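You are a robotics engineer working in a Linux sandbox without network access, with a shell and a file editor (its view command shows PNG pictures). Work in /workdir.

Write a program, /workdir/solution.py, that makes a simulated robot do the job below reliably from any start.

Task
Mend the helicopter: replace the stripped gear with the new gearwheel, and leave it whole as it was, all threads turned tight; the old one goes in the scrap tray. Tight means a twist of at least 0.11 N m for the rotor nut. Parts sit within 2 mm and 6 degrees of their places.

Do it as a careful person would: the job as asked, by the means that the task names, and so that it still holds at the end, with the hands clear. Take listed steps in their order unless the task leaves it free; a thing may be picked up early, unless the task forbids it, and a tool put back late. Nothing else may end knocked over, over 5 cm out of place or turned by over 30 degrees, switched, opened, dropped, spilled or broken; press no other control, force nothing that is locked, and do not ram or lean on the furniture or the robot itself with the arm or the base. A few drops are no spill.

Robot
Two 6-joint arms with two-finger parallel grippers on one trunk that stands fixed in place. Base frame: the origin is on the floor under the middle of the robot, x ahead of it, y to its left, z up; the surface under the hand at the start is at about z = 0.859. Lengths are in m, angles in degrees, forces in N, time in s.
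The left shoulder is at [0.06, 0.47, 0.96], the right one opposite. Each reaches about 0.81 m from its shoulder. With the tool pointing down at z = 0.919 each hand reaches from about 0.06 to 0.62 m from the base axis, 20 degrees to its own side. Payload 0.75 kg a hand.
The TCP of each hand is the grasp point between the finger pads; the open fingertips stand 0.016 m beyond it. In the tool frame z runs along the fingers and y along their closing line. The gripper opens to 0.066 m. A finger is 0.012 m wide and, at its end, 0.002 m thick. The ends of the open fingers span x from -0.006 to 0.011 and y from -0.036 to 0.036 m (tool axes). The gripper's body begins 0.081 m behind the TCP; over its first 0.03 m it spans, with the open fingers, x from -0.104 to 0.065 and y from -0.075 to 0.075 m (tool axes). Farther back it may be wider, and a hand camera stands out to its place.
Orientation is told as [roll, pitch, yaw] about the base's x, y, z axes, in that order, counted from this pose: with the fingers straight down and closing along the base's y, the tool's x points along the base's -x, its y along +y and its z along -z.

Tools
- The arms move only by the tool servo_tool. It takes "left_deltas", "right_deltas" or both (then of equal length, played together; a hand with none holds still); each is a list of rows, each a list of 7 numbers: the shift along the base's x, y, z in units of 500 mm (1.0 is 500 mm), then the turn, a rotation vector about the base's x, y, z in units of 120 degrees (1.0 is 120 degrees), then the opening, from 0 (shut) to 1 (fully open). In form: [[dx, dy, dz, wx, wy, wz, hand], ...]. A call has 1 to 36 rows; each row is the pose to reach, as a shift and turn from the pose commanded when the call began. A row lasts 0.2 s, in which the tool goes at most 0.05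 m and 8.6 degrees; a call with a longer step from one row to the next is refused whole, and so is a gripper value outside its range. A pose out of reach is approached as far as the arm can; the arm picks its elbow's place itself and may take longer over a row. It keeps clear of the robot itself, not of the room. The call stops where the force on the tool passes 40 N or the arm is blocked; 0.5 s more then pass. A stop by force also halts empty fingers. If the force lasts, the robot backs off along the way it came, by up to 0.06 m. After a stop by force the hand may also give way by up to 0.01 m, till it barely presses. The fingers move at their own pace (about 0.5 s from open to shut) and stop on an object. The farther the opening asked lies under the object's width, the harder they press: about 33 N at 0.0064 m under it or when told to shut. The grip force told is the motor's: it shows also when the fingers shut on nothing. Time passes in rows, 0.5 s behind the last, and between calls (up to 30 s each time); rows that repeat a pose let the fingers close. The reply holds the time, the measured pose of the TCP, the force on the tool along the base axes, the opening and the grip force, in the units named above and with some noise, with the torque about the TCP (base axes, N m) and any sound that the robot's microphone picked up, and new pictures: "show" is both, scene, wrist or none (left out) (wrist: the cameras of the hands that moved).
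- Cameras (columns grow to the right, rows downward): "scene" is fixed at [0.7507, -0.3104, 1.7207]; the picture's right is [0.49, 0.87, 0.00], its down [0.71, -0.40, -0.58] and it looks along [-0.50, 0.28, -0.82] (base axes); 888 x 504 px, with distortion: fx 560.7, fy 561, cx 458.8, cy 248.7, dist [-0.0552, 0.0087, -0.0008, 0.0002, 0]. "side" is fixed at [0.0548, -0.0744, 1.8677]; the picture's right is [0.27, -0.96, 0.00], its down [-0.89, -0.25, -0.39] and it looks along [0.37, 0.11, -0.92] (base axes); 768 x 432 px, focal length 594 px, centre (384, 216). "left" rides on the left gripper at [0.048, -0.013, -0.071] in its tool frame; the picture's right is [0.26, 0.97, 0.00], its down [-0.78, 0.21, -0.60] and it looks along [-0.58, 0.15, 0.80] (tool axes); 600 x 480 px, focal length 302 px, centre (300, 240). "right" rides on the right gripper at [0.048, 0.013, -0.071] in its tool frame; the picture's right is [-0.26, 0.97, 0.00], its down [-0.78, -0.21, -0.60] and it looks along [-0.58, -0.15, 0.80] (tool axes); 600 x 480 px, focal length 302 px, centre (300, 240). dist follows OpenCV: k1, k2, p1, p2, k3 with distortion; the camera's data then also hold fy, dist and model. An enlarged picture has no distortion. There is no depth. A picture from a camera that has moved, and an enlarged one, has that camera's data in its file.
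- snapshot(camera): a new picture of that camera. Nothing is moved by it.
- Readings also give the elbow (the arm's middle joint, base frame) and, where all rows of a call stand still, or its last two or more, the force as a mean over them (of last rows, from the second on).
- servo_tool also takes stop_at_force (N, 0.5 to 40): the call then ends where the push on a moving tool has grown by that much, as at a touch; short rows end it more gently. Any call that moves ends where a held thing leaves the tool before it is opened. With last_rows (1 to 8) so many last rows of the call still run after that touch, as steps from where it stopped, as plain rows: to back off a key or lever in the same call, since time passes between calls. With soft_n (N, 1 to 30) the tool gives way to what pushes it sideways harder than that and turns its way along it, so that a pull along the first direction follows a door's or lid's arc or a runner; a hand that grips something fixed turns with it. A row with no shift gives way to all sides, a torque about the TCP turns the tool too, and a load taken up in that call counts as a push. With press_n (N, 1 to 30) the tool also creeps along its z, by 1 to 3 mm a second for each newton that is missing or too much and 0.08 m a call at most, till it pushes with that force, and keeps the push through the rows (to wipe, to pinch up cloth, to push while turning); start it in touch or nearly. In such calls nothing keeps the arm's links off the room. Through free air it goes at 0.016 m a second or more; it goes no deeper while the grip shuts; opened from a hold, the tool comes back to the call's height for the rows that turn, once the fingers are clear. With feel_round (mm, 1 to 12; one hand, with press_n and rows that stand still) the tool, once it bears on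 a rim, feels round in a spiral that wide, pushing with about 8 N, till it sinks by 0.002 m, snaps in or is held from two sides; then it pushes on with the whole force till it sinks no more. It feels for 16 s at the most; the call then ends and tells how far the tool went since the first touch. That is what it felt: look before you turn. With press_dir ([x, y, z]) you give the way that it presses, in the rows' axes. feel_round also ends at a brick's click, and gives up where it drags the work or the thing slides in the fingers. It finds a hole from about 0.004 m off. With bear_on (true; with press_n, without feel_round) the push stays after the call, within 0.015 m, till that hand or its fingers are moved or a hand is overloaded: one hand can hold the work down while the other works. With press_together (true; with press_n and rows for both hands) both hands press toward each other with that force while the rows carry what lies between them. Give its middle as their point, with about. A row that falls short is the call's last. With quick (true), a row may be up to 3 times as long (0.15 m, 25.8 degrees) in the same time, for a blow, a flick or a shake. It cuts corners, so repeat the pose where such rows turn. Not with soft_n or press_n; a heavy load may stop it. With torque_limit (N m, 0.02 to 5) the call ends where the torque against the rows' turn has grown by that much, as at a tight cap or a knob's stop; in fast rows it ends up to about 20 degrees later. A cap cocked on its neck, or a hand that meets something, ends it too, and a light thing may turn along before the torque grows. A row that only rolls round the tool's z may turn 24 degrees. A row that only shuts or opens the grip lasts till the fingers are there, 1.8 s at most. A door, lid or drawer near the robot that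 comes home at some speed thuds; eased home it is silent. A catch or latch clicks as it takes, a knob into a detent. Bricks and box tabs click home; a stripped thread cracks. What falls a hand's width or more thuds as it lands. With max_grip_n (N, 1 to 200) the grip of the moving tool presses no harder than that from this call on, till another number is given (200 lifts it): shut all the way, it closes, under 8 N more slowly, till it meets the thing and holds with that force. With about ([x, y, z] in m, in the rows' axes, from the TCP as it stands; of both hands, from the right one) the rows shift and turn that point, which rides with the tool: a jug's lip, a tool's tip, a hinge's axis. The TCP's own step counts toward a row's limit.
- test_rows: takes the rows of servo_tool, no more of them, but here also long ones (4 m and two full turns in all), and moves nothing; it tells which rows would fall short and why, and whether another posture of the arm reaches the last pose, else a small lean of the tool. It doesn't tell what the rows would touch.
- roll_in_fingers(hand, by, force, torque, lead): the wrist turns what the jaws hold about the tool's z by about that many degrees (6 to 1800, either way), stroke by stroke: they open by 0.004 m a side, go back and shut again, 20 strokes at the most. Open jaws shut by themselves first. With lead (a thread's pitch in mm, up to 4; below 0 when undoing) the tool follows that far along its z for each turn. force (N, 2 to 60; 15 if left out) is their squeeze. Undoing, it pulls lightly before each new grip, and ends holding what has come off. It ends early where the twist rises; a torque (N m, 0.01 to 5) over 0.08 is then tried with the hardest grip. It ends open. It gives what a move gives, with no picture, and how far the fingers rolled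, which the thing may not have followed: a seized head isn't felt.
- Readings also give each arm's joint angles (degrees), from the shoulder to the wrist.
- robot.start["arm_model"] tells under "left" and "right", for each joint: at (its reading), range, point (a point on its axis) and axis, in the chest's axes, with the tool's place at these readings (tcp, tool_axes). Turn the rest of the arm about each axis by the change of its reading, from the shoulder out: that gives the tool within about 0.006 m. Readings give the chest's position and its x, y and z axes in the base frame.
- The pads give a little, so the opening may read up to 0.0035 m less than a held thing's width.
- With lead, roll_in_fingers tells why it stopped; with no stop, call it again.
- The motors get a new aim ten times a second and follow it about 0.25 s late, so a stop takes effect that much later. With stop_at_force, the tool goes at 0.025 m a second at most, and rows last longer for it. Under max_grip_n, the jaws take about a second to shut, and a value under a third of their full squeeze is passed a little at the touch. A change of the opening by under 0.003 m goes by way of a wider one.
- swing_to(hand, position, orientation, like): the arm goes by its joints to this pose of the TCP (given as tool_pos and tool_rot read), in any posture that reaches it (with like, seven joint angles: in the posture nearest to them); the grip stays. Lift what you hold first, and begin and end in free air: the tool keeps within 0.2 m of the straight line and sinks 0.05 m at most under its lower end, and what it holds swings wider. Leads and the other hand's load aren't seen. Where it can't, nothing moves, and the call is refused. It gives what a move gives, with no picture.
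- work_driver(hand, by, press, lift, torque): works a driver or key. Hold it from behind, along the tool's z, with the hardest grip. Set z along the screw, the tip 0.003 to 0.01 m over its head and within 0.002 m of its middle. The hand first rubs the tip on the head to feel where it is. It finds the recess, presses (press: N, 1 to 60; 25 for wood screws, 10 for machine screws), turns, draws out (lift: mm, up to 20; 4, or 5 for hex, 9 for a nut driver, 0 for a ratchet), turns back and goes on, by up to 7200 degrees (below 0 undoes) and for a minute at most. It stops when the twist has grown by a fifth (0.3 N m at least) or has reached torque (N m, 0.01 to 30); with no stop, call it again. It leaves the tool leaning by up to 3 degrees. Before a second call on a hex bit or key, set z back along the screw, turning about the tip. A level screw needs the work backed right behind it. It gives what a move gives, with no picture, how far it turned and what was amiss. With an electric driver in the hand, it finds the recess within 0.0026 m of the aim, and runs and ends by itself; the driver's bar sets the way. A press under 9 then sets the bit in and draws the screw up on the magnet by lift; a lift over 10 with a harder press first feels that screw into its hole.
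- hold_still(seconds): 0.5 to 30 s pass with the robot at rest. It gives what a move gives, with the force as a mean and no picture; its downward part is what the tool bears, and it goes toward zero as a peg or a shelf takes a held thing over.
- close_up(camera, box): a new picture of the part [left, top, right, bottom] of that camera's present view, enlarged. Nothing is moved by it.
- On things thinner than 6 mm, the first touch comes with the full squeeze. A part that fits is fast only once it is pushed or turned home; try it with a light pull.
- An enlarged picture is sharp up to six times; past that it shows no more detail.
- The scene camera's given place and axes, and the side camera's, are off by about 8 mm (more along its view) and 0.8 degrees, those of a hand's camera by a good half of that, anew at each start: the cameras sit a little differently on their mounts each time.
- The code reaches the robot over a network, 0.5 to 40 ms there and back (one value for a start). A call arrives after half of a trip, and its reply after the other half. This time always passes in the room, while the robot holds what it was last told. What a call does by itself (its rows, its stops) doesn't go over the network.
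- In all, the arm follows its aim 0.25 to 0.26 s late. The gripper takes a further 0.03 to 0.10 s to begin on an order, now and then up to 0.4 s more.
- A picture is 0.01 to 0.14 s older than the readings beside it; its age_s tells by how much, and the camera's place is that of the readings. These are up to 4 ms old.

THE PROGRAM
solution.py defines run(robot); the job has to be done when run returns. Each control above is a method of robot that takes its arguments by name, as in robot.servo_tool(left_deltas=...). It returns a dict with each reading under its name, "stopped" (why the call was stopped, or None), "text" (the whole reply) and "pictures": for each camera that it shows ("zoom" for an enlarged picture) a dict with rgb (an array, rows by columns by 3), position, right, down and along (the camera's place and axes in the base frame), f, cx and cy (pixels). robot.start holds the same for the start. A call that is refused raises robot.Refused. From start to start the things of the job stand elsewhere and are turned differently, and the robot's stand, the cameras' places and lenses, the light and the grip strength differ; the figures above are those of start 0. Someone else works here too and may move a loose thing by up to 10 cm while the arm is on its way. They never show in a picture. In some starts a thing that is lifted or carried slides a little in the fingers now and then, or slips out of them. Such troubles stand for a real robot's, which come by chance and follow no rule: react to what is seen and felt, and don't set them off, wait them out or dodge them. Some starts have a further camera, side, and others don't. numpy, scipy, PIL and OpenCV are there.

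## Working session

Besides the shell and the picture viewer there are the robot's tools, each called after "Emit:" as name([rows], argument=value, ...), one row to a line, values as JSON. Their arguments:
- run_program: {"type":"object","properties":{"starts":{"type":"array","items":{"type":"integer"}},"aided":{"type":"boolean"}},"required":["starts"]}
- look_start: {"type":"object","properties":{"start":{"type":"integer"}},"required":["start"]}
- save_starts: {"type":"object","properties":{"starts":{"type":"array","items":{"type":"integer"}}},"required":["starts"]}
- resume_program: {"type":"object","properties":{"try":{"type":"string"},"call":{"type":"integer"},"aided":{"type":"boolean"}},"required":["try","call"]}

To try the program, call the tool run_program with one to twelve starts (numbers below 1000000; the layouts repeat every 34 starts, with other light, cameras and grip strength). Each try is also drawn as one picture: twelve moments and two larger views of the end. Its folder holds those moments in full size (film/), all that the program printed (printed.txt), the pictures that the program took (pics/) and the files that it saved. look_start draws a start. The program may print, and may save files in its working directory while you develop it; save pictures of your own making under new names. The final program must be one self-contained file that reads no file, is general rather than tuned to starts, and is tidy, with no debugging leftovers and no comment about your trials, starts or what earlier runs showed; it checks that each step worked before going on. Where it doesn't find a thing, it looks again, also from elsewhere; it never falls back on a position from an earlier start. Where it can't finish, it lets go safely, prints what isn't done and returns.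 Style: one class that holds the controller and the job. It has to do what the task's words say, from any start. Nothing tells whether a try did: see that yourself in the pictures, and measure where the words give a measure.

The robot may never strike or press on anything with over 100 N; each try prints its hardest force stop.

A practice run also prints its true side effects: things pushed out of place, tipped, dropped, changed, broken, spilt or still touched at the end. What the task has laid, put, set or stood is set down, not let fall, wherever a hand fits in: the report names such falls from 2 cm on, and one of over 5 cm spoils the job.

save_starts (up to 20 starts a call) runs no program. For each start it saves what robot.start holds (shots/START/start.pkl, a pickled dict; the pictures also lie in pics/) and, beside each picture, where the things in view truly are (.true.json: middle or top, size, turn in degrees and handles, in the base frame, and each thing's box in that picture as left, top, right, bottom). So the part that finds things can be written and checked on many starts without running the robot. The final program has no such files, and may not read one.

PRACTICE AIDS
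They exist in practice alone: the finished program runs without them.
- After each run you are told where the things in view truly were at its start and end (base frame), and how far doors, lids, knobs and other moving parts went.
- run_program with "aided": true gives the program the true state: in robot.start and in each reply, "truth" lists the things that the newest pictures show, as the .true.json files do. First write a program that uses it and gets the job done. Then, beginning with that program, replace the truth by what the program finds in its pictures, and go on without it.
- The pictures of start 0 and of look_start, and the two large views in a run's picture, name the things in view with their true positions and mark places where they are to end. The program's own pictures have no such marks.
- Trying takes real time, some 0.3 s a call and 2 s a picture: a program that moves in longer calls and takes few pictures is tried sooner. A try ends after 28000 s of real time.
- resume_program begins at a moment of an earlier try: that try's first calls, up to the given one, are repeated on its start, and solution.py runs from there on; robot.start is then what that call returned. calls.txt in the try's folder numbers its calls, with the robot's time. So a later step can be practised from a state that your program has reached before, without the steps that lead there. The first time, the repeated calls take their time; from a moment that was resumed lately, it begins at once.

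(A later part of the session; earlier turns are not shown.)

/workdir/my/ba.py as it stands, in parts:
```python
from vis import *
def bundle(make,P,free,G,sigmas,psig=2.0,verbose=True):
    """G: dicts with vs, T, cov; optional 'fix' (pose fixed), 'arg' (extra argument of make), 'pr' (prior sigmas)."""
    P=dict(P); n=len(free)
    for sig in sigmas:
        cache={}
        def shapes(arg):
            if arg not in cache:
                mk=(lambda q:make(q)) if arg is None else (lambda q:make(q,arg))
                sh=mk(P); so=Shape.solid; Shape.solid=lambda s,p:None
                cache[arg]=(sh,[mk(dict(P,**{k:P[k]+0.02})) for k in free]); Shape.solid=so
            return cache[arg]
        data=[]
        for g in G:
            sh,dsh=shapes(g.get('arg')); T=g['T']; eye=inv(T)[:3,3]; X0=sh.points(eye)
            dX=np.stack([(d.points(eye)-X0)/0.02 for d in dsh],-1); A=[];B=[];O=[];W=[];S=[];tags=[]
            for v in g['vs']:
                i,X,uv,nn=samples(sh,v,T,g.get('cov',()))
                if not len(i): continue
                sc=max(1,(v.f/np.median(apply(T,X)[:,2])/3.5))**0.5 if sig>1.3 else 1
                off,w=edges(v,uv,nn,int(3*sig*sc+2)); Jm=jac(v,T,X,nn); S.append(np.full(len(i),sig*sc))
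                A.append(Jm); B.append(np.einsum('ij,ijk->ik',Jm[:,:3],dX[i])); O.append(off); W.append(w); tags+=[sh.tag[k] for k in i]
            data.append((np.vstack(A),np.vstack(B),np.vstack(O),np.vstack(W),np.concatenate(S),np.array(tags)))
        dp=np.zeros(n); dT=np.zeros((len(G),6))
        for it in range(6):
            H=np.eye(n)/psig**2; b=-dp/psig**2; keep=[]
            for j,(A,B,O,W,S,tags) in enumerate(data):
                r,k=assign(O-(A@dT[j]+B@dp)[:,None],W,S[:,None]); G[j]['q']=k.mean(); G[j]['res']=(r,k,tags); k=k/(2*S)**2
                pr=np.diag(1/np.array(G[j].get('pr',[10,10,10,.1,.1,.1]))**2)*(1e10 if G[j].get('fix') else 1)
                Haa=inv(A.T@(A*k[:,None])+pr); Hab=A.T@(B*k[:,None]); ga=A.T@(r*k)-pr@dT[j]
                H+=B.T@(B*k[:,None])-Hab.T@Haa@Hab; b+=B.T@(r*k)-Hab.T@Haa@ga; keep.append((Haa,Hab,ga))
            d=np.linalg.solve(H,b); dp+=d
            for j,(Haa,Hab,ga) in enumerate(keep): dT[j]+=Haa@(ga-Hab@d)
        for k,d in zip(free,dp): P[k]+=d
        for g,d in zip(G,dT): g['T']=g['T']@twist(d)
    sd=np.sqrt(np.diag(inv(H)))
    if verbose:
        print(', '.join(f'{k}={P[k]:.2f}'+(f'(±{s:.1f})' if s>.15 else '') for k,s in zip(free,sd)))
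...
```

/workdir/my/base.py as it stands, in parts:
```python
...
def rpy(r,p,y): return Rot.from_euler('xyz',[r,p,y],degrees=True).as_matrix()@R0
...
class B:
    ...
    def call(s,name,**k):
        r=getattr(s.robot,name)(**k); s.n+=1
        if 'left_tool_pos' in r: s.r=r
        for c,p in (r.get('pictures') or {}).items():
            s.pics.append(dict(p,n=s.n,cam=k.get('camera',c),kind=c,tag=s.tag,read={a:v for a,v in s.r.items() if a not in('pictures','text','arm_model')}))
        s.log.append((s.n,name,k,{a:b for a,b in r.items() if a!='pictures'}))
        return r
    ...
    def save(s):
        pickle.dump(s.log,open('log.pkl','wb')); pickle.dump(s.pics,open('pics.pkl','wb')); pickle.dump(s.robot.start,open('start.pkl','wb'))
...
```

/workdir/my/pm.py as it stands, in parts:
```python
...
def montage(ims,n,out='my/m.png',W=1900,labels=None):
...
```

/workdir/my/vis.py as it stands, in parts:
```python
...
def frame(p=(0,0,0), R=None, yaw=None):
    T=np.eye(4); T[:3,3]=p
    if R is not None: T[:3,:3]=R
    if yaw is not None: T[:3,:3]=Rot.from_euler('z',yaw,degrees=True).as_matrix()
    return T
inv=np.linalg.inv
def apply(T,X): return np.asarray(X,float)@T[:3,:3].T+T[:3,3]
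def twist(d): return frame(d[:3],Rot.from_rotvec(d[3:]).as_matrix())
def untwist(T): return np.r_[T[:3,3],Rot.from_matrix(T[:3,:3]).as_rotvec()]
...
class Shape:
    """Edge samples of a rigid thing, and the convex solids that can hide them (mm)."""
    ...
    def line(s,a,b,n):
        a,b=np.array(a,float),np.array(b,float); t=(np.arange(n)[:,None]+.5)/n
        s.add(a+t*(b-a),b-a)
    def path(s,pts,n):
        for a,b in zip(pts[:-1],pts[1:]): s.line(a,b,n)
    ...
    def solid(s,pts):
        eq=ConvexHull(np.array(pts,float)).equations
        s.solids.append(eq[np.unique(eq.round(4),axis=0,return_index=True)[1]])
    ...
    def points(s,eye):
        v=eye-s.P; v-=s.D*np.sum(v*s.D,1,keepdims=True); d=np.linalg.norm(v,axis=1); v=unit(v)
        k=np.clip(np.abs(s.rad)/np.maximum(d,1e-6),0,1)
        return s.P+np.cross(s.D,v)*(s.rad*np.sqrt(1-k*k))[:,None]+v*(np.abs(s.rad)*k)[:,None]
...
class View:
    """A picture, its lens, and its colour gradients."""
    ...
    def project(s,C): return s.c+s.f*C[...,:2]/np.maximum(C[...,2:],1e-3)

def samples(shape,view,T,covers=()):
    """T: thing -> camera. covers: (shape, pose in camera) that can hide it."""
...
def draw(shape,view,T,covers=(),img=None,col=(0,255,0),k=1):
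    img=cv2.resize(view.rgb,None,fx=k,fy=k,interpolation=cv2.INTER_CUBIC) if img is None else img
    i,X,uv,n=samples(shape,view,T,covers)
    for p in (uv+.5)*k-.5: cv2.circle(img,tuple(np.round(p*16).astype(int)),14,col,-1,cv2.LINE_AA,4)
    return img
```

View /workdir/my/m.png

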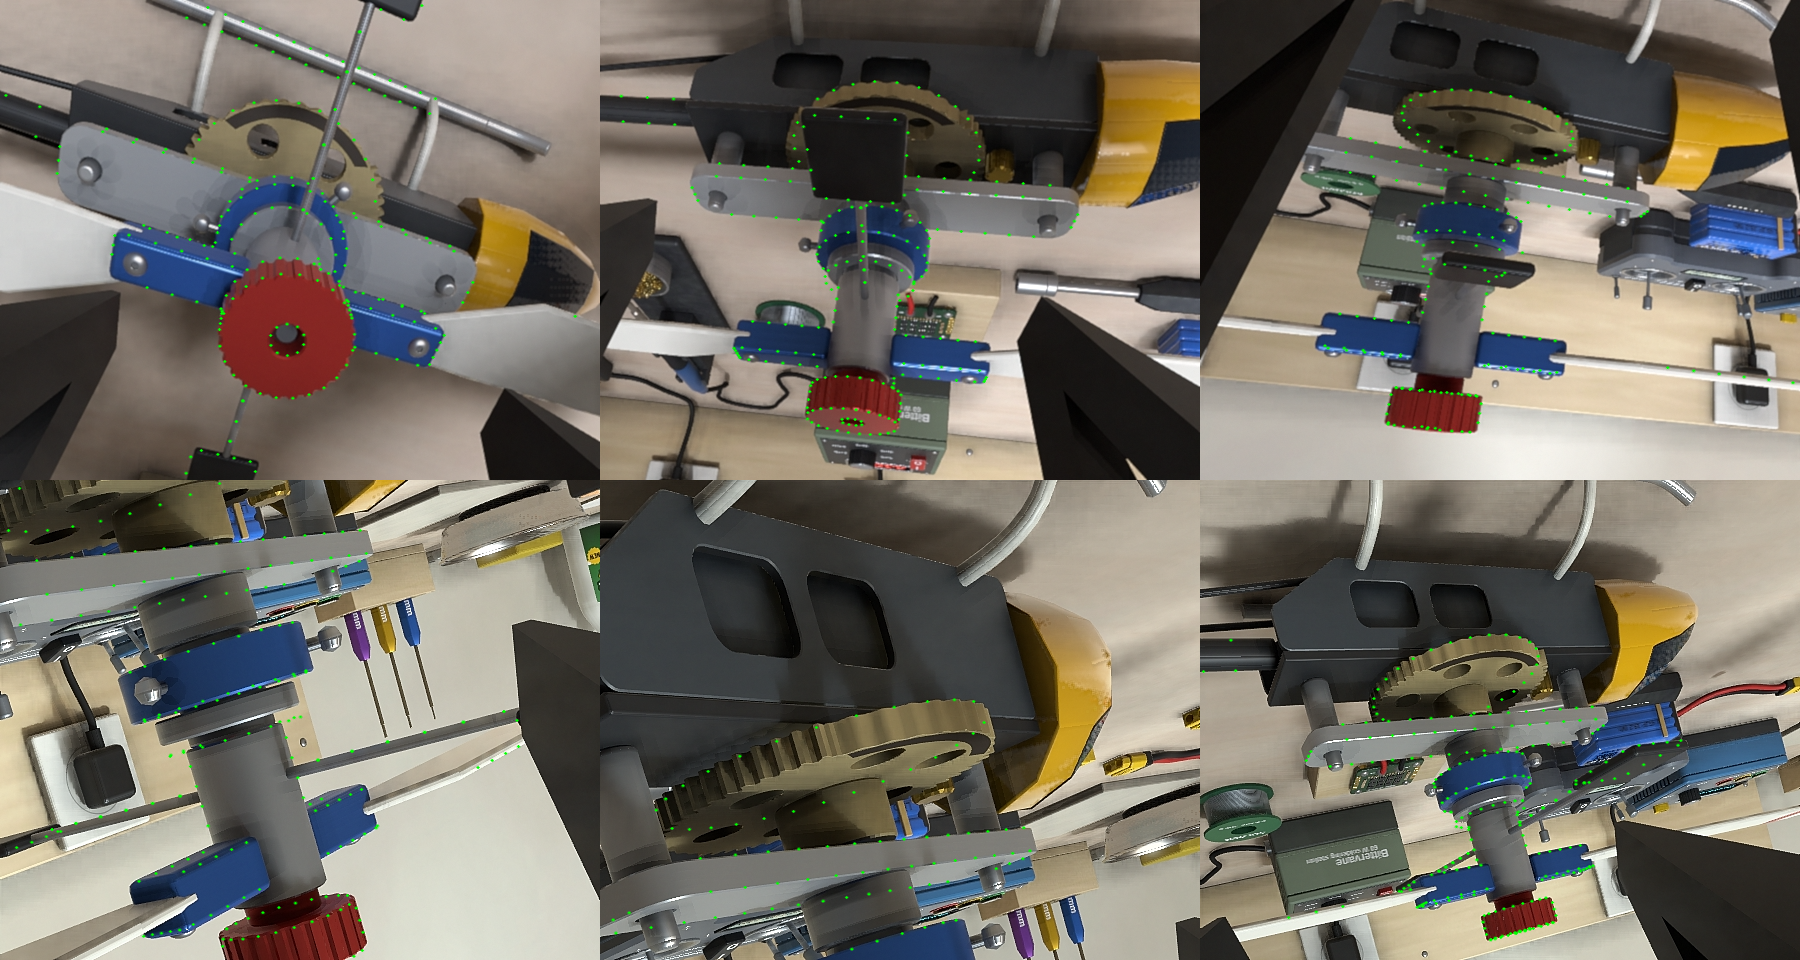

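```bash
cd /workdir; python3 - <<'E'
s=open('my/ba.py').read()
s=s.replace("""            sh,dsh=shapes(g.get('arg')); T=g['T']; eye=inv(T)[:3,3]; X0=sh.points(eye)
            dX=np.stack([(d.points(eye)-X0)/0.02 for d in dsh],-1); A=[];B=[];O=[];W=[];S=[];tags=[]
            for v in g['vs']:
""","""            A=[];B=[];O=[];W=[];S=[];tags=[]
            for v in g['vs']:
                sh,dsh=shapes(getattr(v,'arg',g.get('arg'))); T=g['T']; eye=inv(T)[:3,3]; X0=sh.points(eye)
                dX=np.stack([(d.points(eye)-X0)/0.02 for d in dsh],-1)
""").replace("ga=A.T@(r*k)-pr@dT[j]","ga=A.T@(r*k)-pr@(dT[j]+(untwist(inv(G[j]['T0'])@G[j]['T']) if 'T0' in G[j] else 0))").replace("if sig>1.3 else 1","if sig>1.3 and scale else 1").replace("verbose=True","verbose=True,scale=True")
open('my/ba.py','w').write(s)
E
cat > my/fing0.py <<'E'
import sys; sys.path.insert(0,'my')
from base import *; from model0 import *; from pm import montage; from ba import *; from ba0 import CAM
F0=dict(xa=-6,xb=6,zt=16,y0=0,t0=1.3,ma=6.4,mb=16,s=2.5,mt=12,mb2=16,L=40,dy=0)
def fingers(p,w):
    g=type('o',(),p); s=Shape()
    for k in (1,-1):
        y=lambda a:k*(w/2+g.y0+a)+g.dy
        a0,b0,c0=(g.xa,y(0),g.zt),(g.xb,y(0),g.zt),(g.xb,y(g.t0),g.zt)
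        a1,b1,c1=(g.xa-g.ma,y(g.s),g.zt-g.L),(g.xb+g.mb,y(g.s),g.zt-g.L),(g.xb+g.mb2,y(g.mt),g.zt-g.L)
        s.name='tip'; s.line(a0,b0,8); s.name='end'; s.line(b0,c0,1)
        s.name='far'; s.line(a0,a1,25); s.name='out'; s.line(c0,c1,25)
        s.solid([a0,b0,c0,a1,b1,c1,(g.xa,y(g.t0),g.zt),(g.xa-g.ma,y(g.mt),g.zt-g.L)])
    return s
def tips(v):
    lum=cv2.GaussianBlur(v.rgb.astype(np.float32).max(2),(0,0),1)
    return lum
if __name__=='__main__':
  G=[]
  for d in ('007_start0','007_start6'):
    P=pickle.load(open(f'runs/{d}/pics.pkl','rb')); vs=[]
    for p in P[:8]:
        v=View(p); v.arg=round(p['read']['left_width']*1e3,1); vs.append(v)
    G.append(dict(vs=vs,T=inv(CAM['left']),T0=inv(CAM['left']),cam='left'))
  for i in range(40):
    s=pickle.load(open(f'shots/{i}/start.pkl','rb'))
    for h in ('left','right'):
        v=View(s['pictures'][h]); v.arg=66.; G.append(dict(vs=[v],T=inv(CAM[h]),T0=inv(CAM[h]),cam=h))
  def dark(v,sh,T0):
    # coarse: silhouette contrast over camera shifts
    L=np.log(cv2.GaussianBlur(v.rgb.astype(np.float32).mean(2),(0,0),2)+20); best=None
    eye=inv(T0)[:3,3]; i,X,uv,n=samples(sh,v,T0); cen=np.array([[0,np.sign(x[1])*37,0] for x in X]); 
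    sg=np.sign(((v.project(apply(T0,X))-v.project(apply(T0,np.c_[X[:,0]*0+3,np.sign(X[:,1])*(35+0.1*(16-X[:,2])),X[:,2]-3])))*n).sum(1)); n=n*sg[:,None]
    gr=np.stack(np.meshgrid(*[np.arange(-10,10.1,1)]*3),-1).reshape(-1,3)
    uv=v.project(apply(T0,X[None]+gr[:,None])).astype(np.float32); n=n.astype(np.float32)
    sm=lambda q:cv2.remap(L,q[...,0],q[...,1],cv2.INTER_LINEAR,borderMode=cv2.BORDER_REPLICATE)
    sc=np.clip(sm(uv+4*n)-sm(uv-4*n),-.8,.8).mean(1); return T0@frame(gr[sc.argmax()]),sc.max()
  P=dict(F0)
  for rep in range(3):
    for g in G:
        v=g['vs'][0]; g['T'],sc=dark(v,fingers(P,v.arg),g['T0']); g['pr']=[3,3,3,.006,.006,.006]
    P=bundle(fingers,P,[k for k in P if k not in('L','mb','zt')],G,[5,4,3,2,1.5,1],scale=False)
  E=np.array([untwist(inv(g['T0'])@g['T']) for g in G]); E[:,3:]*=57.3
  for h in('left','right'):
    m=np.array([g['cam']==h for g in G]); print(h,E[m].mean(0),E[m].std(0),np.abs(E[m]).max(0))
  print(E[:2],E[2],E[14],np.round([g['q'] for g in G],2))
  montage([draw(fingers(P,v.arg),v,G[0]['T']) for v in [G[0]['vs'][j] for j in(0,1,6,7)]]+[draw(fingers(P,66),G[j]['vs'][0],G[j]['T']) for j in (5,8)],3)
  pickle.dump((P,[g['T'] for g in G]),open('my/F1.pkl','wb'))
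E
time python3 my/fing0.py
```

```text
xa=-1.20(±0.3), xb=8.65(±0.3), y0=-0.05, t0=1.70, ma=14.01(±0.2), s=3.83, mt=19.25(±0.4), mb2=8.03, dy=-0.27(±0.3)
{'end': (0.84, 0.51), 'far': (0.85, 0.27), 'out': (0.84, 0.47), 'tip': (0.85, 0.31)}
xa=-1.14(±0.3), xb=8.70(±0.3), y0=-0.04, t0=1.70, ma=13.98(±0.2), s=3.82, mt=19.20(±0.4), mb2=8.06, dy=-0.18(±0.3)
{'end': (0.84, 0.5), 'far': (0.85, 0.26), 'out': (0.85, 0.47), 'tip': (0.85, 0.31)}
xa=-1.14(±0.3), xb=8.70(±0.3), y0=-0.04, t0=1.70, ma=13.98(±0.2), s=3.82, mt=19.20(±0.4), mb2=8.06, dy=-0.18(±0.3)
{'end': (0.84, 0.5), 'far': (0.85, 0.26), 'out': (0.85, 0.47), 'tip': (0.85, 0.31)}
left [-0.6815 -0.1782  0.4416  0.0096  0.0142  0.0311] [3.7589 2.6207 4.4203 0.1888 0.1466 0.2155] [ 9.4258  6.7065 10.4936  0.4659  0.6297  0.6989]
right [ 0.719   0.1871 -1.5937  0.0396 -0.0142 -0.0354] [3.708  2.5593 3.9168 0.1487 0.0911 0.1772] [10.2804  9.5012  8.4362  0.3453  0.1804  0.4207]
[[-4.4153  1.7571  3.2929  0.0407  0.0485  0.3089]
 [-0.8361 -3.2712 -0.0898  0.2411  0.6297  0.0566]] [-4.3191  1.7313  2.7878 -0.1236 -0.0025  0.1787] [-0.9173 -3.2622 -0.33    0.1181  0.2648 -0.0133] [0.83 0.86 0.85 0.86 0.86 0.86 0.84 0.86 0.85 0.87 0.84 0.84 0.86 0.85 0.86 0.84 0.86 0.85 0.85 0.85 0.86 0.86 0.85 0.86 0.85 0.87 0.86 0.86 0.85 0.87 0.87 0.85 0.85 0.85 0.85 0.85 0.85 0.84 0.86
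 0.85 0.85 0.85 0.85 0.87 0.87 0.86 0.83 0.86 0.84 0.86 0.85 0.86 0.86 0.84 0.73 0.85 0.84 0.84 0.86 0.85 0.86 0.83 0.85 0.86 0.86 0.85 0.85 0.86 0.85 0.68 0.83 0.83 0.85 0.87 0.86 0.87 0.83 0.86
 0.86 0.84 0.85 0.84]
real	0m45.538s
user	0m44.971s
sys	0m2.657s
```

View /workdir/my/m.png

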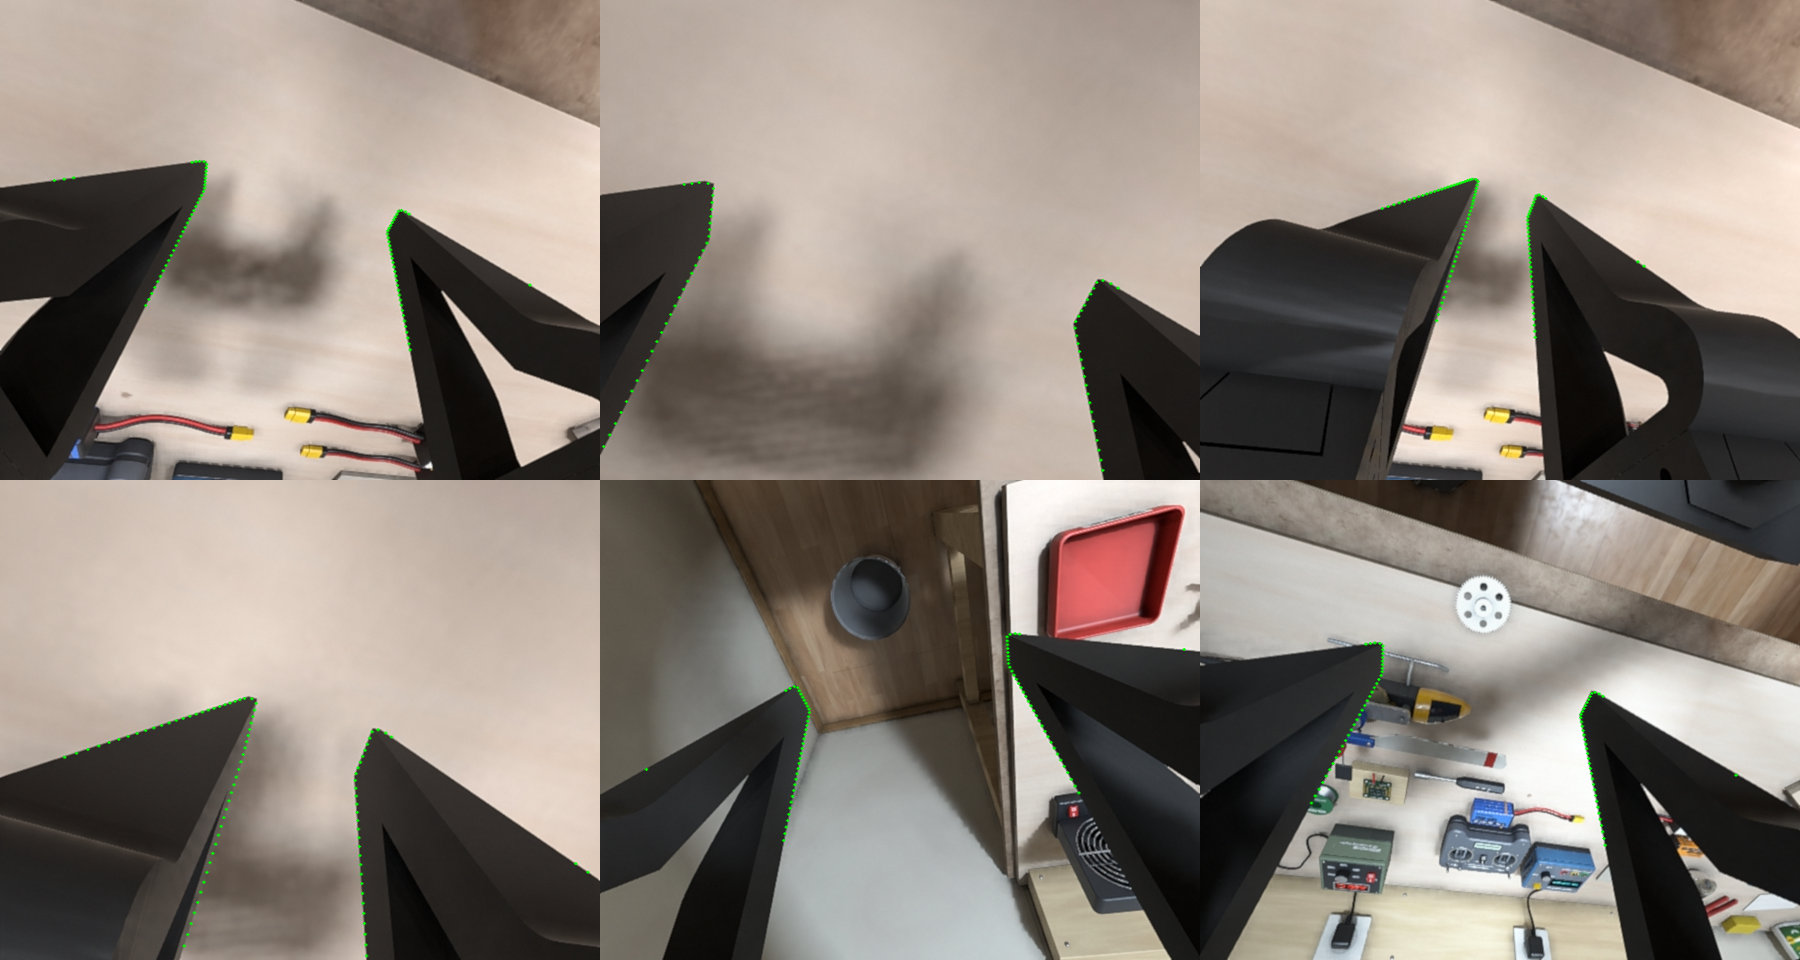

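```bash
cd /workdir; cat > /tmp/a.py <<'E'
import sys; sys.path.insert(0,'my')
from base import *; from vis import *; from kin import *; from ba0 import CAM
from scipy.optimize import least_squares
G,P=pickle.load(open('my/G1.pkl','rb')); F,Tf=pickle.load(open('my/F1.pkl','rb'))
for di,d in enumerate(('007_start0','007_start6')):
    s=pickle.load(open(f'runs/{d}/start.pkl','rb')); K=Kin(s['arm_model']['left'],np.array(s['chest position']))
    gs=[g for g in G if g['d']==d and g['i']<40]; Q=[]
    for g in gs:
        r=g['read']; q=np.radians(np.array(r['left_joint angles'])[J]); p,R,_=K.fk(q); v=View(g['pics'][0])
        A=frame(p*1e3,R); Bt=frame(np.array(r['left_tool_pos'])*1e3,rpy(*r['left_tool_rot'])); C=v.told@inv(CAM['left'])
        if di==0: print(np.round(untwist(inv(A)@Bt)*[1,1,1,57,57,57],2),np.round(untwist(inv(A)@C)*[1,1,1,57,57,57],2),np.degrees(q))
        Q.append(K.ik(C[:3,3]/1e3,C[:3,:3],q))
    def res(x,mode):
        out=[]
        for g,q in zip(gs,Q):
            p,R,Jm=K.fk(q); ax=Jm[3:].T
            dq=x[:6].copy()
            if mode:
                up=np.sin(q[1]+np.radians(9)); a=q[1]+q[2]+0
                el=K.fk(q)[2]; arm=-el[2]  # dz/dq
                dq[1]+=x[12]*(arm[1]-.45); dq[2]+=x[13]*(arm[2]-.3); dq[4]+=x[14]*arm[4]
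            p,R,_=K.fk(q+np.radians(dq))
            C=frame(p*1e3,R)@CAM['left']@twist(np.r_[x[6:9],np.radians(x[9:12])])
            H=frame(np.r_[x[15:17],0])@g['H']
            E=inv(H)@C@g['T']  # should be identity, in the helicopter frame
            out.append(untwist(frame([0,0,-120])@E@frame([0,0,120]))*[1,1,1,57.3,57.3,57.3])
        return np.array(out)
    for mode in (0,1):
        f=lambda x:np.r_[(res(x,mode)/[.3,.3,.3,.15,.15,.15]).ravel(),x/np.r_[[3]*6,[4]*3,[.3]*3,[5]*3,.5,.5]]
        x=least_squares(f,np.zeros(17),loss='soft_l1').x
        print(d,mode,np.round(x,2)); 
    print(np.round(res(x,1),2))
    print('mount from fingers',untwist(inv(CAM['left'])@inv(Tf[di]))*[1,1,1,57.3,57.3,57.3])
E
python3 /tmp/a.py
```

```text
[-0.32 -0.07 -0.15 -0.04 -0.02 -0.05] [-0.6  -0.28 -0.05 -0.02 -0.05  0.09] [ 42.   41.4  29.6   0.  110.3  41.8]
[ 0.02  0.22  0.03 -0.06 -0.04  0.01] [-0.39  0.41 -0.13 -0.03 -0.06  0.15] [ 42.   42.   29.1   0.1 110.4  -2.6]
[ 0.04 -0.11  0.13  0.   -0.07  0.03] [-0.02  0.57 -0.11  0.   -0.06  0.17] [ 42.   42.   29.1   0.  110.4 -47.3]
[ 0.1  -0.21 -0.36  0.01  0.01 -0.06] [ 1.08  0.24 -0.4  -0.03 -0.03  0.1 ] [ 42.   42.   29.2   0.  110.3 -92.7]
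[-0.03  0.08 -0.58 -0.02 -0.06 -0.02] [-0.12 -0.65 -0.68  0.   -0.09  0.1 ] [ 42.   42.5  28.8   0.2 110.5  86.3]
[-0.29  0.01  0.2  -0.07 -0.03 -0.01] [ 0.39 -1.    0.04 -0.01 -0.09  0.1 ] [ 42.   42.4  29.1   0.1 110.6 131.6]
[ 0.53 -0.46 -0.46 -0.03 -0.02  0.01] [-0.18 -0.48 -0.58 -0.01 -0.07  0.15] [ 44.   35.3  39.5   0.2 107.5  44.6]
[-0.1  -0.28 -0.21  0.04  0.02  0.1 ] [-0.52 -0.6  -0.28  0.01 -0.04  0.2 ] [ 44.8  26.5  48.1   0.2 107.5  44.8]
[-0.14 -0.02 -0.02  0.08  0.01 -0.01] [ 0.29  0.62 -0.02  0.02 -0.03  0.13] [ 36.9  29.   46.4  -0.2 105.9 -52.8]
[ 0.35  0.19  0.04 -0.06 -0.02 -0.04] [ 0.53  0.74 -0.17 -0.04 -0.01  0.06] [ 33.   23.9  56.2  -0.2 101.9 -56.7]
[-0.12 -0.13  0.4  -0.06  0.06  0.04] [-0.32  0.18  0.24 -0.03  0.03  0.16] [40.5 19.4 64.8  0.  97.7 -4.7]
[-0.09  0.38  0.26  0.01  0.01 -0.02] [ 0.75  0.58  0.19 -0.01  0.03  0.11] [  34.4   42.1   25.1   -0.1  114.2 -100.5]
[-0.06  0.28 -0.12 -0.07  0.04 -0.09] [-0.66 -0.15  0.01  0.01 -0.02  0.02] [ 56.2   8.5  82.3 -16.6  79.9  57.3]
[ 0.    0.35 -0.1   0.05  0.04  0.02] [-0.6   0.26  0.3   0.06 -0.04  0.09] [ 57.    4.6  97.6 -25.4  53.7  48.3]
[-0.29  0.41  0.39 -0.02 -0.03 -0.03] [-0.37 -0.18  0.58 -0.   -0.06  0.13] [ 63.6  10.2 101.1 -25.7  60.2  74.7]
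007_start0 0 [ 0.27  0.36 -0.15 -0.89  1.4   3.82 -0.58 -0.11 -5.48  0.09  0.11  0.05  0.   -0.    0.   -2.83  0.19]
007_start0 1 [ 0.26  0.31 -0.22 -0.89  1.46  3.8  -0.62 -0.26 -5.17  0.13  0.12  0.06  1.    1.26  0.17 -2.8   0.3 ]
[[-0.02  0.06  0.11 -0.12 -0.24 -0.11]
 [ 0.09  0.01  0.18  0.1  -0.32 -0.09]
 [ 0.1  -0.23  0.1   0.02  0.1  -0.08]
 [ 0.05  0.1   0.02 -0.12  0.05  0.01]
 [-0.11 -0.2   0.19 -0.12  0.15  0.03]
 [-0.12  0.15 -0.09 -0.08  0.08  0.05]
 [ 0.19  0.19 -0.21  0.05 -0.11  0.01]
 [ 0.4   0.05 -0.28 -0.07  0.07  0.16]
 [-0.22  1.    0.19 -0.02  0.1  -0.1 ]
 [-0.22  0.45 -0.31 -0.08  0.1  -0.  ]
 [ 0.04 -0.12 -0.12  0.28 -0.21  0.15]
 [-0.02 -0.35 -0.51 -0.06 -0.02 -0.14]
 [-0.19 -0.11  0.26 -0.17  0.24  0.07]
 [ 0.18  0.11 -0.21 -0.09  0.73  0.01]
 [-0.39 -0.53  0.37 -0.02 -1.91  0.93]]
mount from fingers [-0.8943 -1.9132 -5.455  -0.0573  0.2058 -0.2319]
007_start6 0 [  0.13   0.18  -0.37  -0.47   3.88   1.3    3.64   0.22   0.97  -0.46   0.    -0.03   0.    -0.    -0.   -11.43  -1.59]
007_start6 1 [  0.02   0.08  -0.05  -0.44   3.75   1.2    3.53   0.49   0.71  -0.42   0.05   0.01   1.83   0.46  -1.41 -11.92  -0.54]
[[ 0.12  0.22  0.08 -0.09 -0.27 -0.07]
 [ 0.18  0.37 -0.11  0.19 -0.28  0.14]
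 [ 0.28 -0.23 -0.47  0.13  0.09  0.01]
 [ 0.25 -0.06 -0.1   0.03  0.01 -0.02]
 [-0.14  0.07  0.42 -0.14 -0.28 -0.  ]
 [-0.04 -0.05  0.08 -0.23  0.01  0.1 ]
 [ 0.13  0.05 -0.06  0.03 -0.2   0.06]
 [ 0.09 -0.48 -0.12  0.    0.08  0.2 ]
 [-0.08  0.48  0.5   0.02  0.08 -0.04]
 [-0.21 -0.06  0.65  0.    0.04 -0.07]
 [-0.29 -0.44 -0.09  0.29 -0.23  0.12]
 [-0.39  0.09 -0.31 -0.01 -0.03 -0.11]
 [-0.42 -0.35  0.19  0.09  0.05  0.04]
 [ 0.65 -0.17 -0.13  0.18  0.2   0.  ]
 [-0.31  0.37 -0.04  0.07 -2.46  0.62]]
mount from fingers [ 3.2384 -1.0417  0.0563 -0.6704  0.0915 -0.0026]
```

```bash
cd /workdir; cat > solution.py <<'E'
import sys; sys.path.insert(0,'/workdir/my')
from base import *; from kin import *
def run(robot):
    b=B(robot); L='left'; s=robot.start
    K=Kin(s['arm_model'][L],np.array(s['chest position']))
    P=[0.54,0.34,1.03]; st=dict(p=np.array(P),R=rpy(0,0,0))
    b.call('swing_to',hand=L,position=P,orientation=[0,0,0])
    q0=K.ik(st['p'],st['R'],np.radians(np.array(b.r['left_joint angles'])[J]))
    def play(qs,**k):
        rows=[]
        for dq in qs:
            p,R,_=K.fk(q0+np.radians(dq)); rows.append([float(x) for x in [*(p-st['p'])*2,*Rot.from_matrix(R@st['R'].T).as_rotvec(degrees=True)/120,1]])
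        st['p'],st['R']=p,R
        b.call('servo_tool',left_deltas=rows,**k)
        return np.r_[np.array(b.r['left_joint angles'])[J]-np.degrees(q0),(np.array(b.r['left_tool_pos'])-P)*1e3]
    one=np.ones(6); z=0*one; d=np.array([.25,.65,.45,.2,.2,.45])
    def test(name,seq,n=10,**k):
        o=np.array([play(seq,**k) for i in range(n)]); print(name,'\n   mean',o.mean(0).round(2),'\n   std ',o[1:].std(0).round(2))
        return o
    print(test('zero',[z],8)[:,6:].T)
    test('from below',[-2*one]*3+[z])
    test('from above',[2*one]*3+[z])
    test('from below slow',[-2*one]*3+[-one*a for a in np.linspace(2,0,12)])
    test('from above slow',[2*one]*3+[one*a for a in np.linspace(2,0,12)])
    test('from below hold',[-2*one]*3+[z]*10)
    test('dither',[2*one]*2+[d*a*(-1)**i for i,a in enumerate(np.linspace(3,.5,10))]+[z])
    test('dither from below',[-2*one]*2+[d*a*(-1)**i for i,a in enumerate(np.linspace(3,.5,10))]+[z])
    test('dither2',[2*one]*2+[d*a*(-1)**(i//2+1) for i,a in enumerate(np.linspace(2.5,.5,12))]+[z])
    print(test('zero',[z]*5,8)[:,6:].T)
    b.save()
E
```

```text
(no output)
```

Emit:
run_program(starts=[0], aided=true)

```text
start 0: the program crashed; ended at 168 s after 70 calls; force stops 0; side effects: none; picture: runs/008_start0/film.png
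truly, at the start (base frame, m): gearwheel middle [0.348, 0.279, 0.876], turned -93.0 degrees; bearing bridge middle [0.448, 0.12, 0.945], turned -90.0 degrees; swashplate middle [0.448, 0.12, 0.961], turned -90.0 degrees; rotor head middle [0.448, 0.12, 0.985], turned -90.0 degrees; rotor nut middle [0.448, 0.12, 1.006], turned -90.0 degrees; stripped gear middle [0.448, 0.12, 0.928], turned -90.0 degrees; scrap tray top [0.413, -0.265, 0.872], turned -90.0 degrees; model helicopter middle [0.448, 0.042, 0.938], turned -90.0 degrees; scrap tray middle [0.413, -0.265, 0.881], turned -90.0 degrees; nut driver middle [0.605, 0.27, 0.877], turned 180.0 degrees; brass wool ball middle [0.62, -0.04, 0.888], turned -90.0 degrees
truly, at the end (base frame, m): gearwheel middle [0.348, 0.279, 0.876], turned -93.0 degrees; bearing bridge middle [0.448, 0.12, 0.945], turned -90.0 degrees; swashplate middle [0.448, 0.12, 0.961], turned -90.0 degrees; rotor head middle [0.448, 0.12, 0.985], turned -90.0 degrees; rotor nut middle [0.448, 0.12, 1.006], turned -90.0 degrees; stripped gear middle [0.448, 0.12, 0.928], turned -90.0 degrees; scrap tray top [0.413, -0.265, 0.872], turned -90.0 degrees; nut driver middle [0.605, 0.27, 0.877], turned 180.0 degrees; flight battery middle [0.665, 0.341, 0.883], turned 91.0 degrees; blue battery plus lead middle [0.653, 0.437, 0.872]; blue battery minus lead middle [0.661, 0.437, 0.872]; throttle stick middle [0.757, 0.394, 0.925], turned to -27.0 degrees (shut -27.0, open 27.0); pitch stick middle [0.768, 0.306, 0.928], turned to -0.0 degrees (shut 0.0, open 27.0); transmitter power switch middle [0.768, 0.35, 0.911], turned to -12.0 degrees (shut -12.0, open 12.0); blue battery plug middle [0.66, 0.51, 0.872], turned 1.0 degrees; model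 helicopter middle [0.448, 0.042, 0.938], turned -90.0 degrees
truly, parts that move: throttle stick turns from -27 (shut) to 27 (open) degrees: -27 at the start, -27 to -27 on the way, -27 at the end; pitch stick turns from 0 (shut) to 27 (open) degrees: -0 at the start, -0 to -0 on the way, -0 at the end; transmitter power switch turns from -12 (shut) to 12 (open) degrees: -12 at the start, -12 to -12 on the way, -12 at the end
zero 
   mean [-0.24  0.53  0.93  0.19  0.02  0.19 -1.98  1.91 -9.04] 
   std  [0.03 0.03 0.05 0.   0.   0.   0.12 0.12 0.06]
[[-2.2 -2.1 -2.1 -2.  -1.9 -1.9 -1.8 -1.8]
 [ 2.1  2.1  2.   1.9  1.9  1.8  1.8  1.7]
 [-9.2 -9.1 -9.1 -9.  -9.  -9.  -9.  -8.9]]
from below 
   mean [-0.01  0.56 -0.06 -0.15 -0.21 -0.32  1.48  0.35 -4.36] 
   std  [0.13 0.3  0.46 0.08 0.26 0.13 0.73 1.18 0.92]
from above 
   mean [  0.02   2.22   0.84   0.13   0.13   0.33  -0.94  -0.39 -23.25] 
   std  [0.07 0.3  0.59 0.07 0.35 0.07 1.18 0.6  1.19]
from below slow 
   mean [-0.27  0.51  0.27 -0.08 -0.1  -0.21  0.8   2.41 -5.75] 
   std  [0.09 0.13 0.27 0.09 0.23 0.1  0.63 0.51 0.64]
from above slow 
   mean [  0.2    2.01   0.71   0.15   0.13   0.16  -1.05  -1.9  -21.02] 
   std  [0.07 0.19 0.28 0.09 0.26 0.05 0.43 0.59 0.93]
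from below hold 
   mean [ 0.    0.25  0.79 -0.08 -0.42 -0.17 -0.46  0.26 -6.28] 
   std  [0.09 0.3  0.56 0.1  0.37 0.12 0.91 0.67 0.83]
dither 
   mean [ -0.01   1.32   0.48  -0.    -0.     0.01   0.02   0.1  -13.81] 
   std  [0.09 0.15 0.3  0.07 0.23 0.13 0.73 0.99 2.05]
Traceback (most recent call last):
  File "solution.py", line 27, in run
    test('dither from below',[-2*one]*2+[d*a*(-1)**i for i,a in enumerate(np.linspace(3,.5,10))]+[z])
    ~~~~^^^^^^^^^^^^^^^^^^^^^^^^^^^^^^^^^^^^^^^^^^^^^^^^^^^^^^^^^^^^^^^^^^^^^^^^^^^^^^^^^^^^^^^^^^^^^
  File "solution.py", line 18, in test
    o=np.array([play(seq,**k) for i in range(n)]); print(name,'\n   mean',o.mean(0).round(2),'\n   std ',o[1:].std(0).round(2))
                ~~~~^^^^^^^^^
  File "solution.py", line 14, in play
    b.call('servo_tool',left_deltas=rows,**k)
    ~~~~~~^^^^^^^^^^^^^^^^^^^^^^^^^^^^^^^^^^^
  File "/workdir/my/base.py", line 12, in call
    r=getattr(s.robot,name)(**k); s.n+=1
Refused: row 3 steps farther than a row can; nothing moved
```

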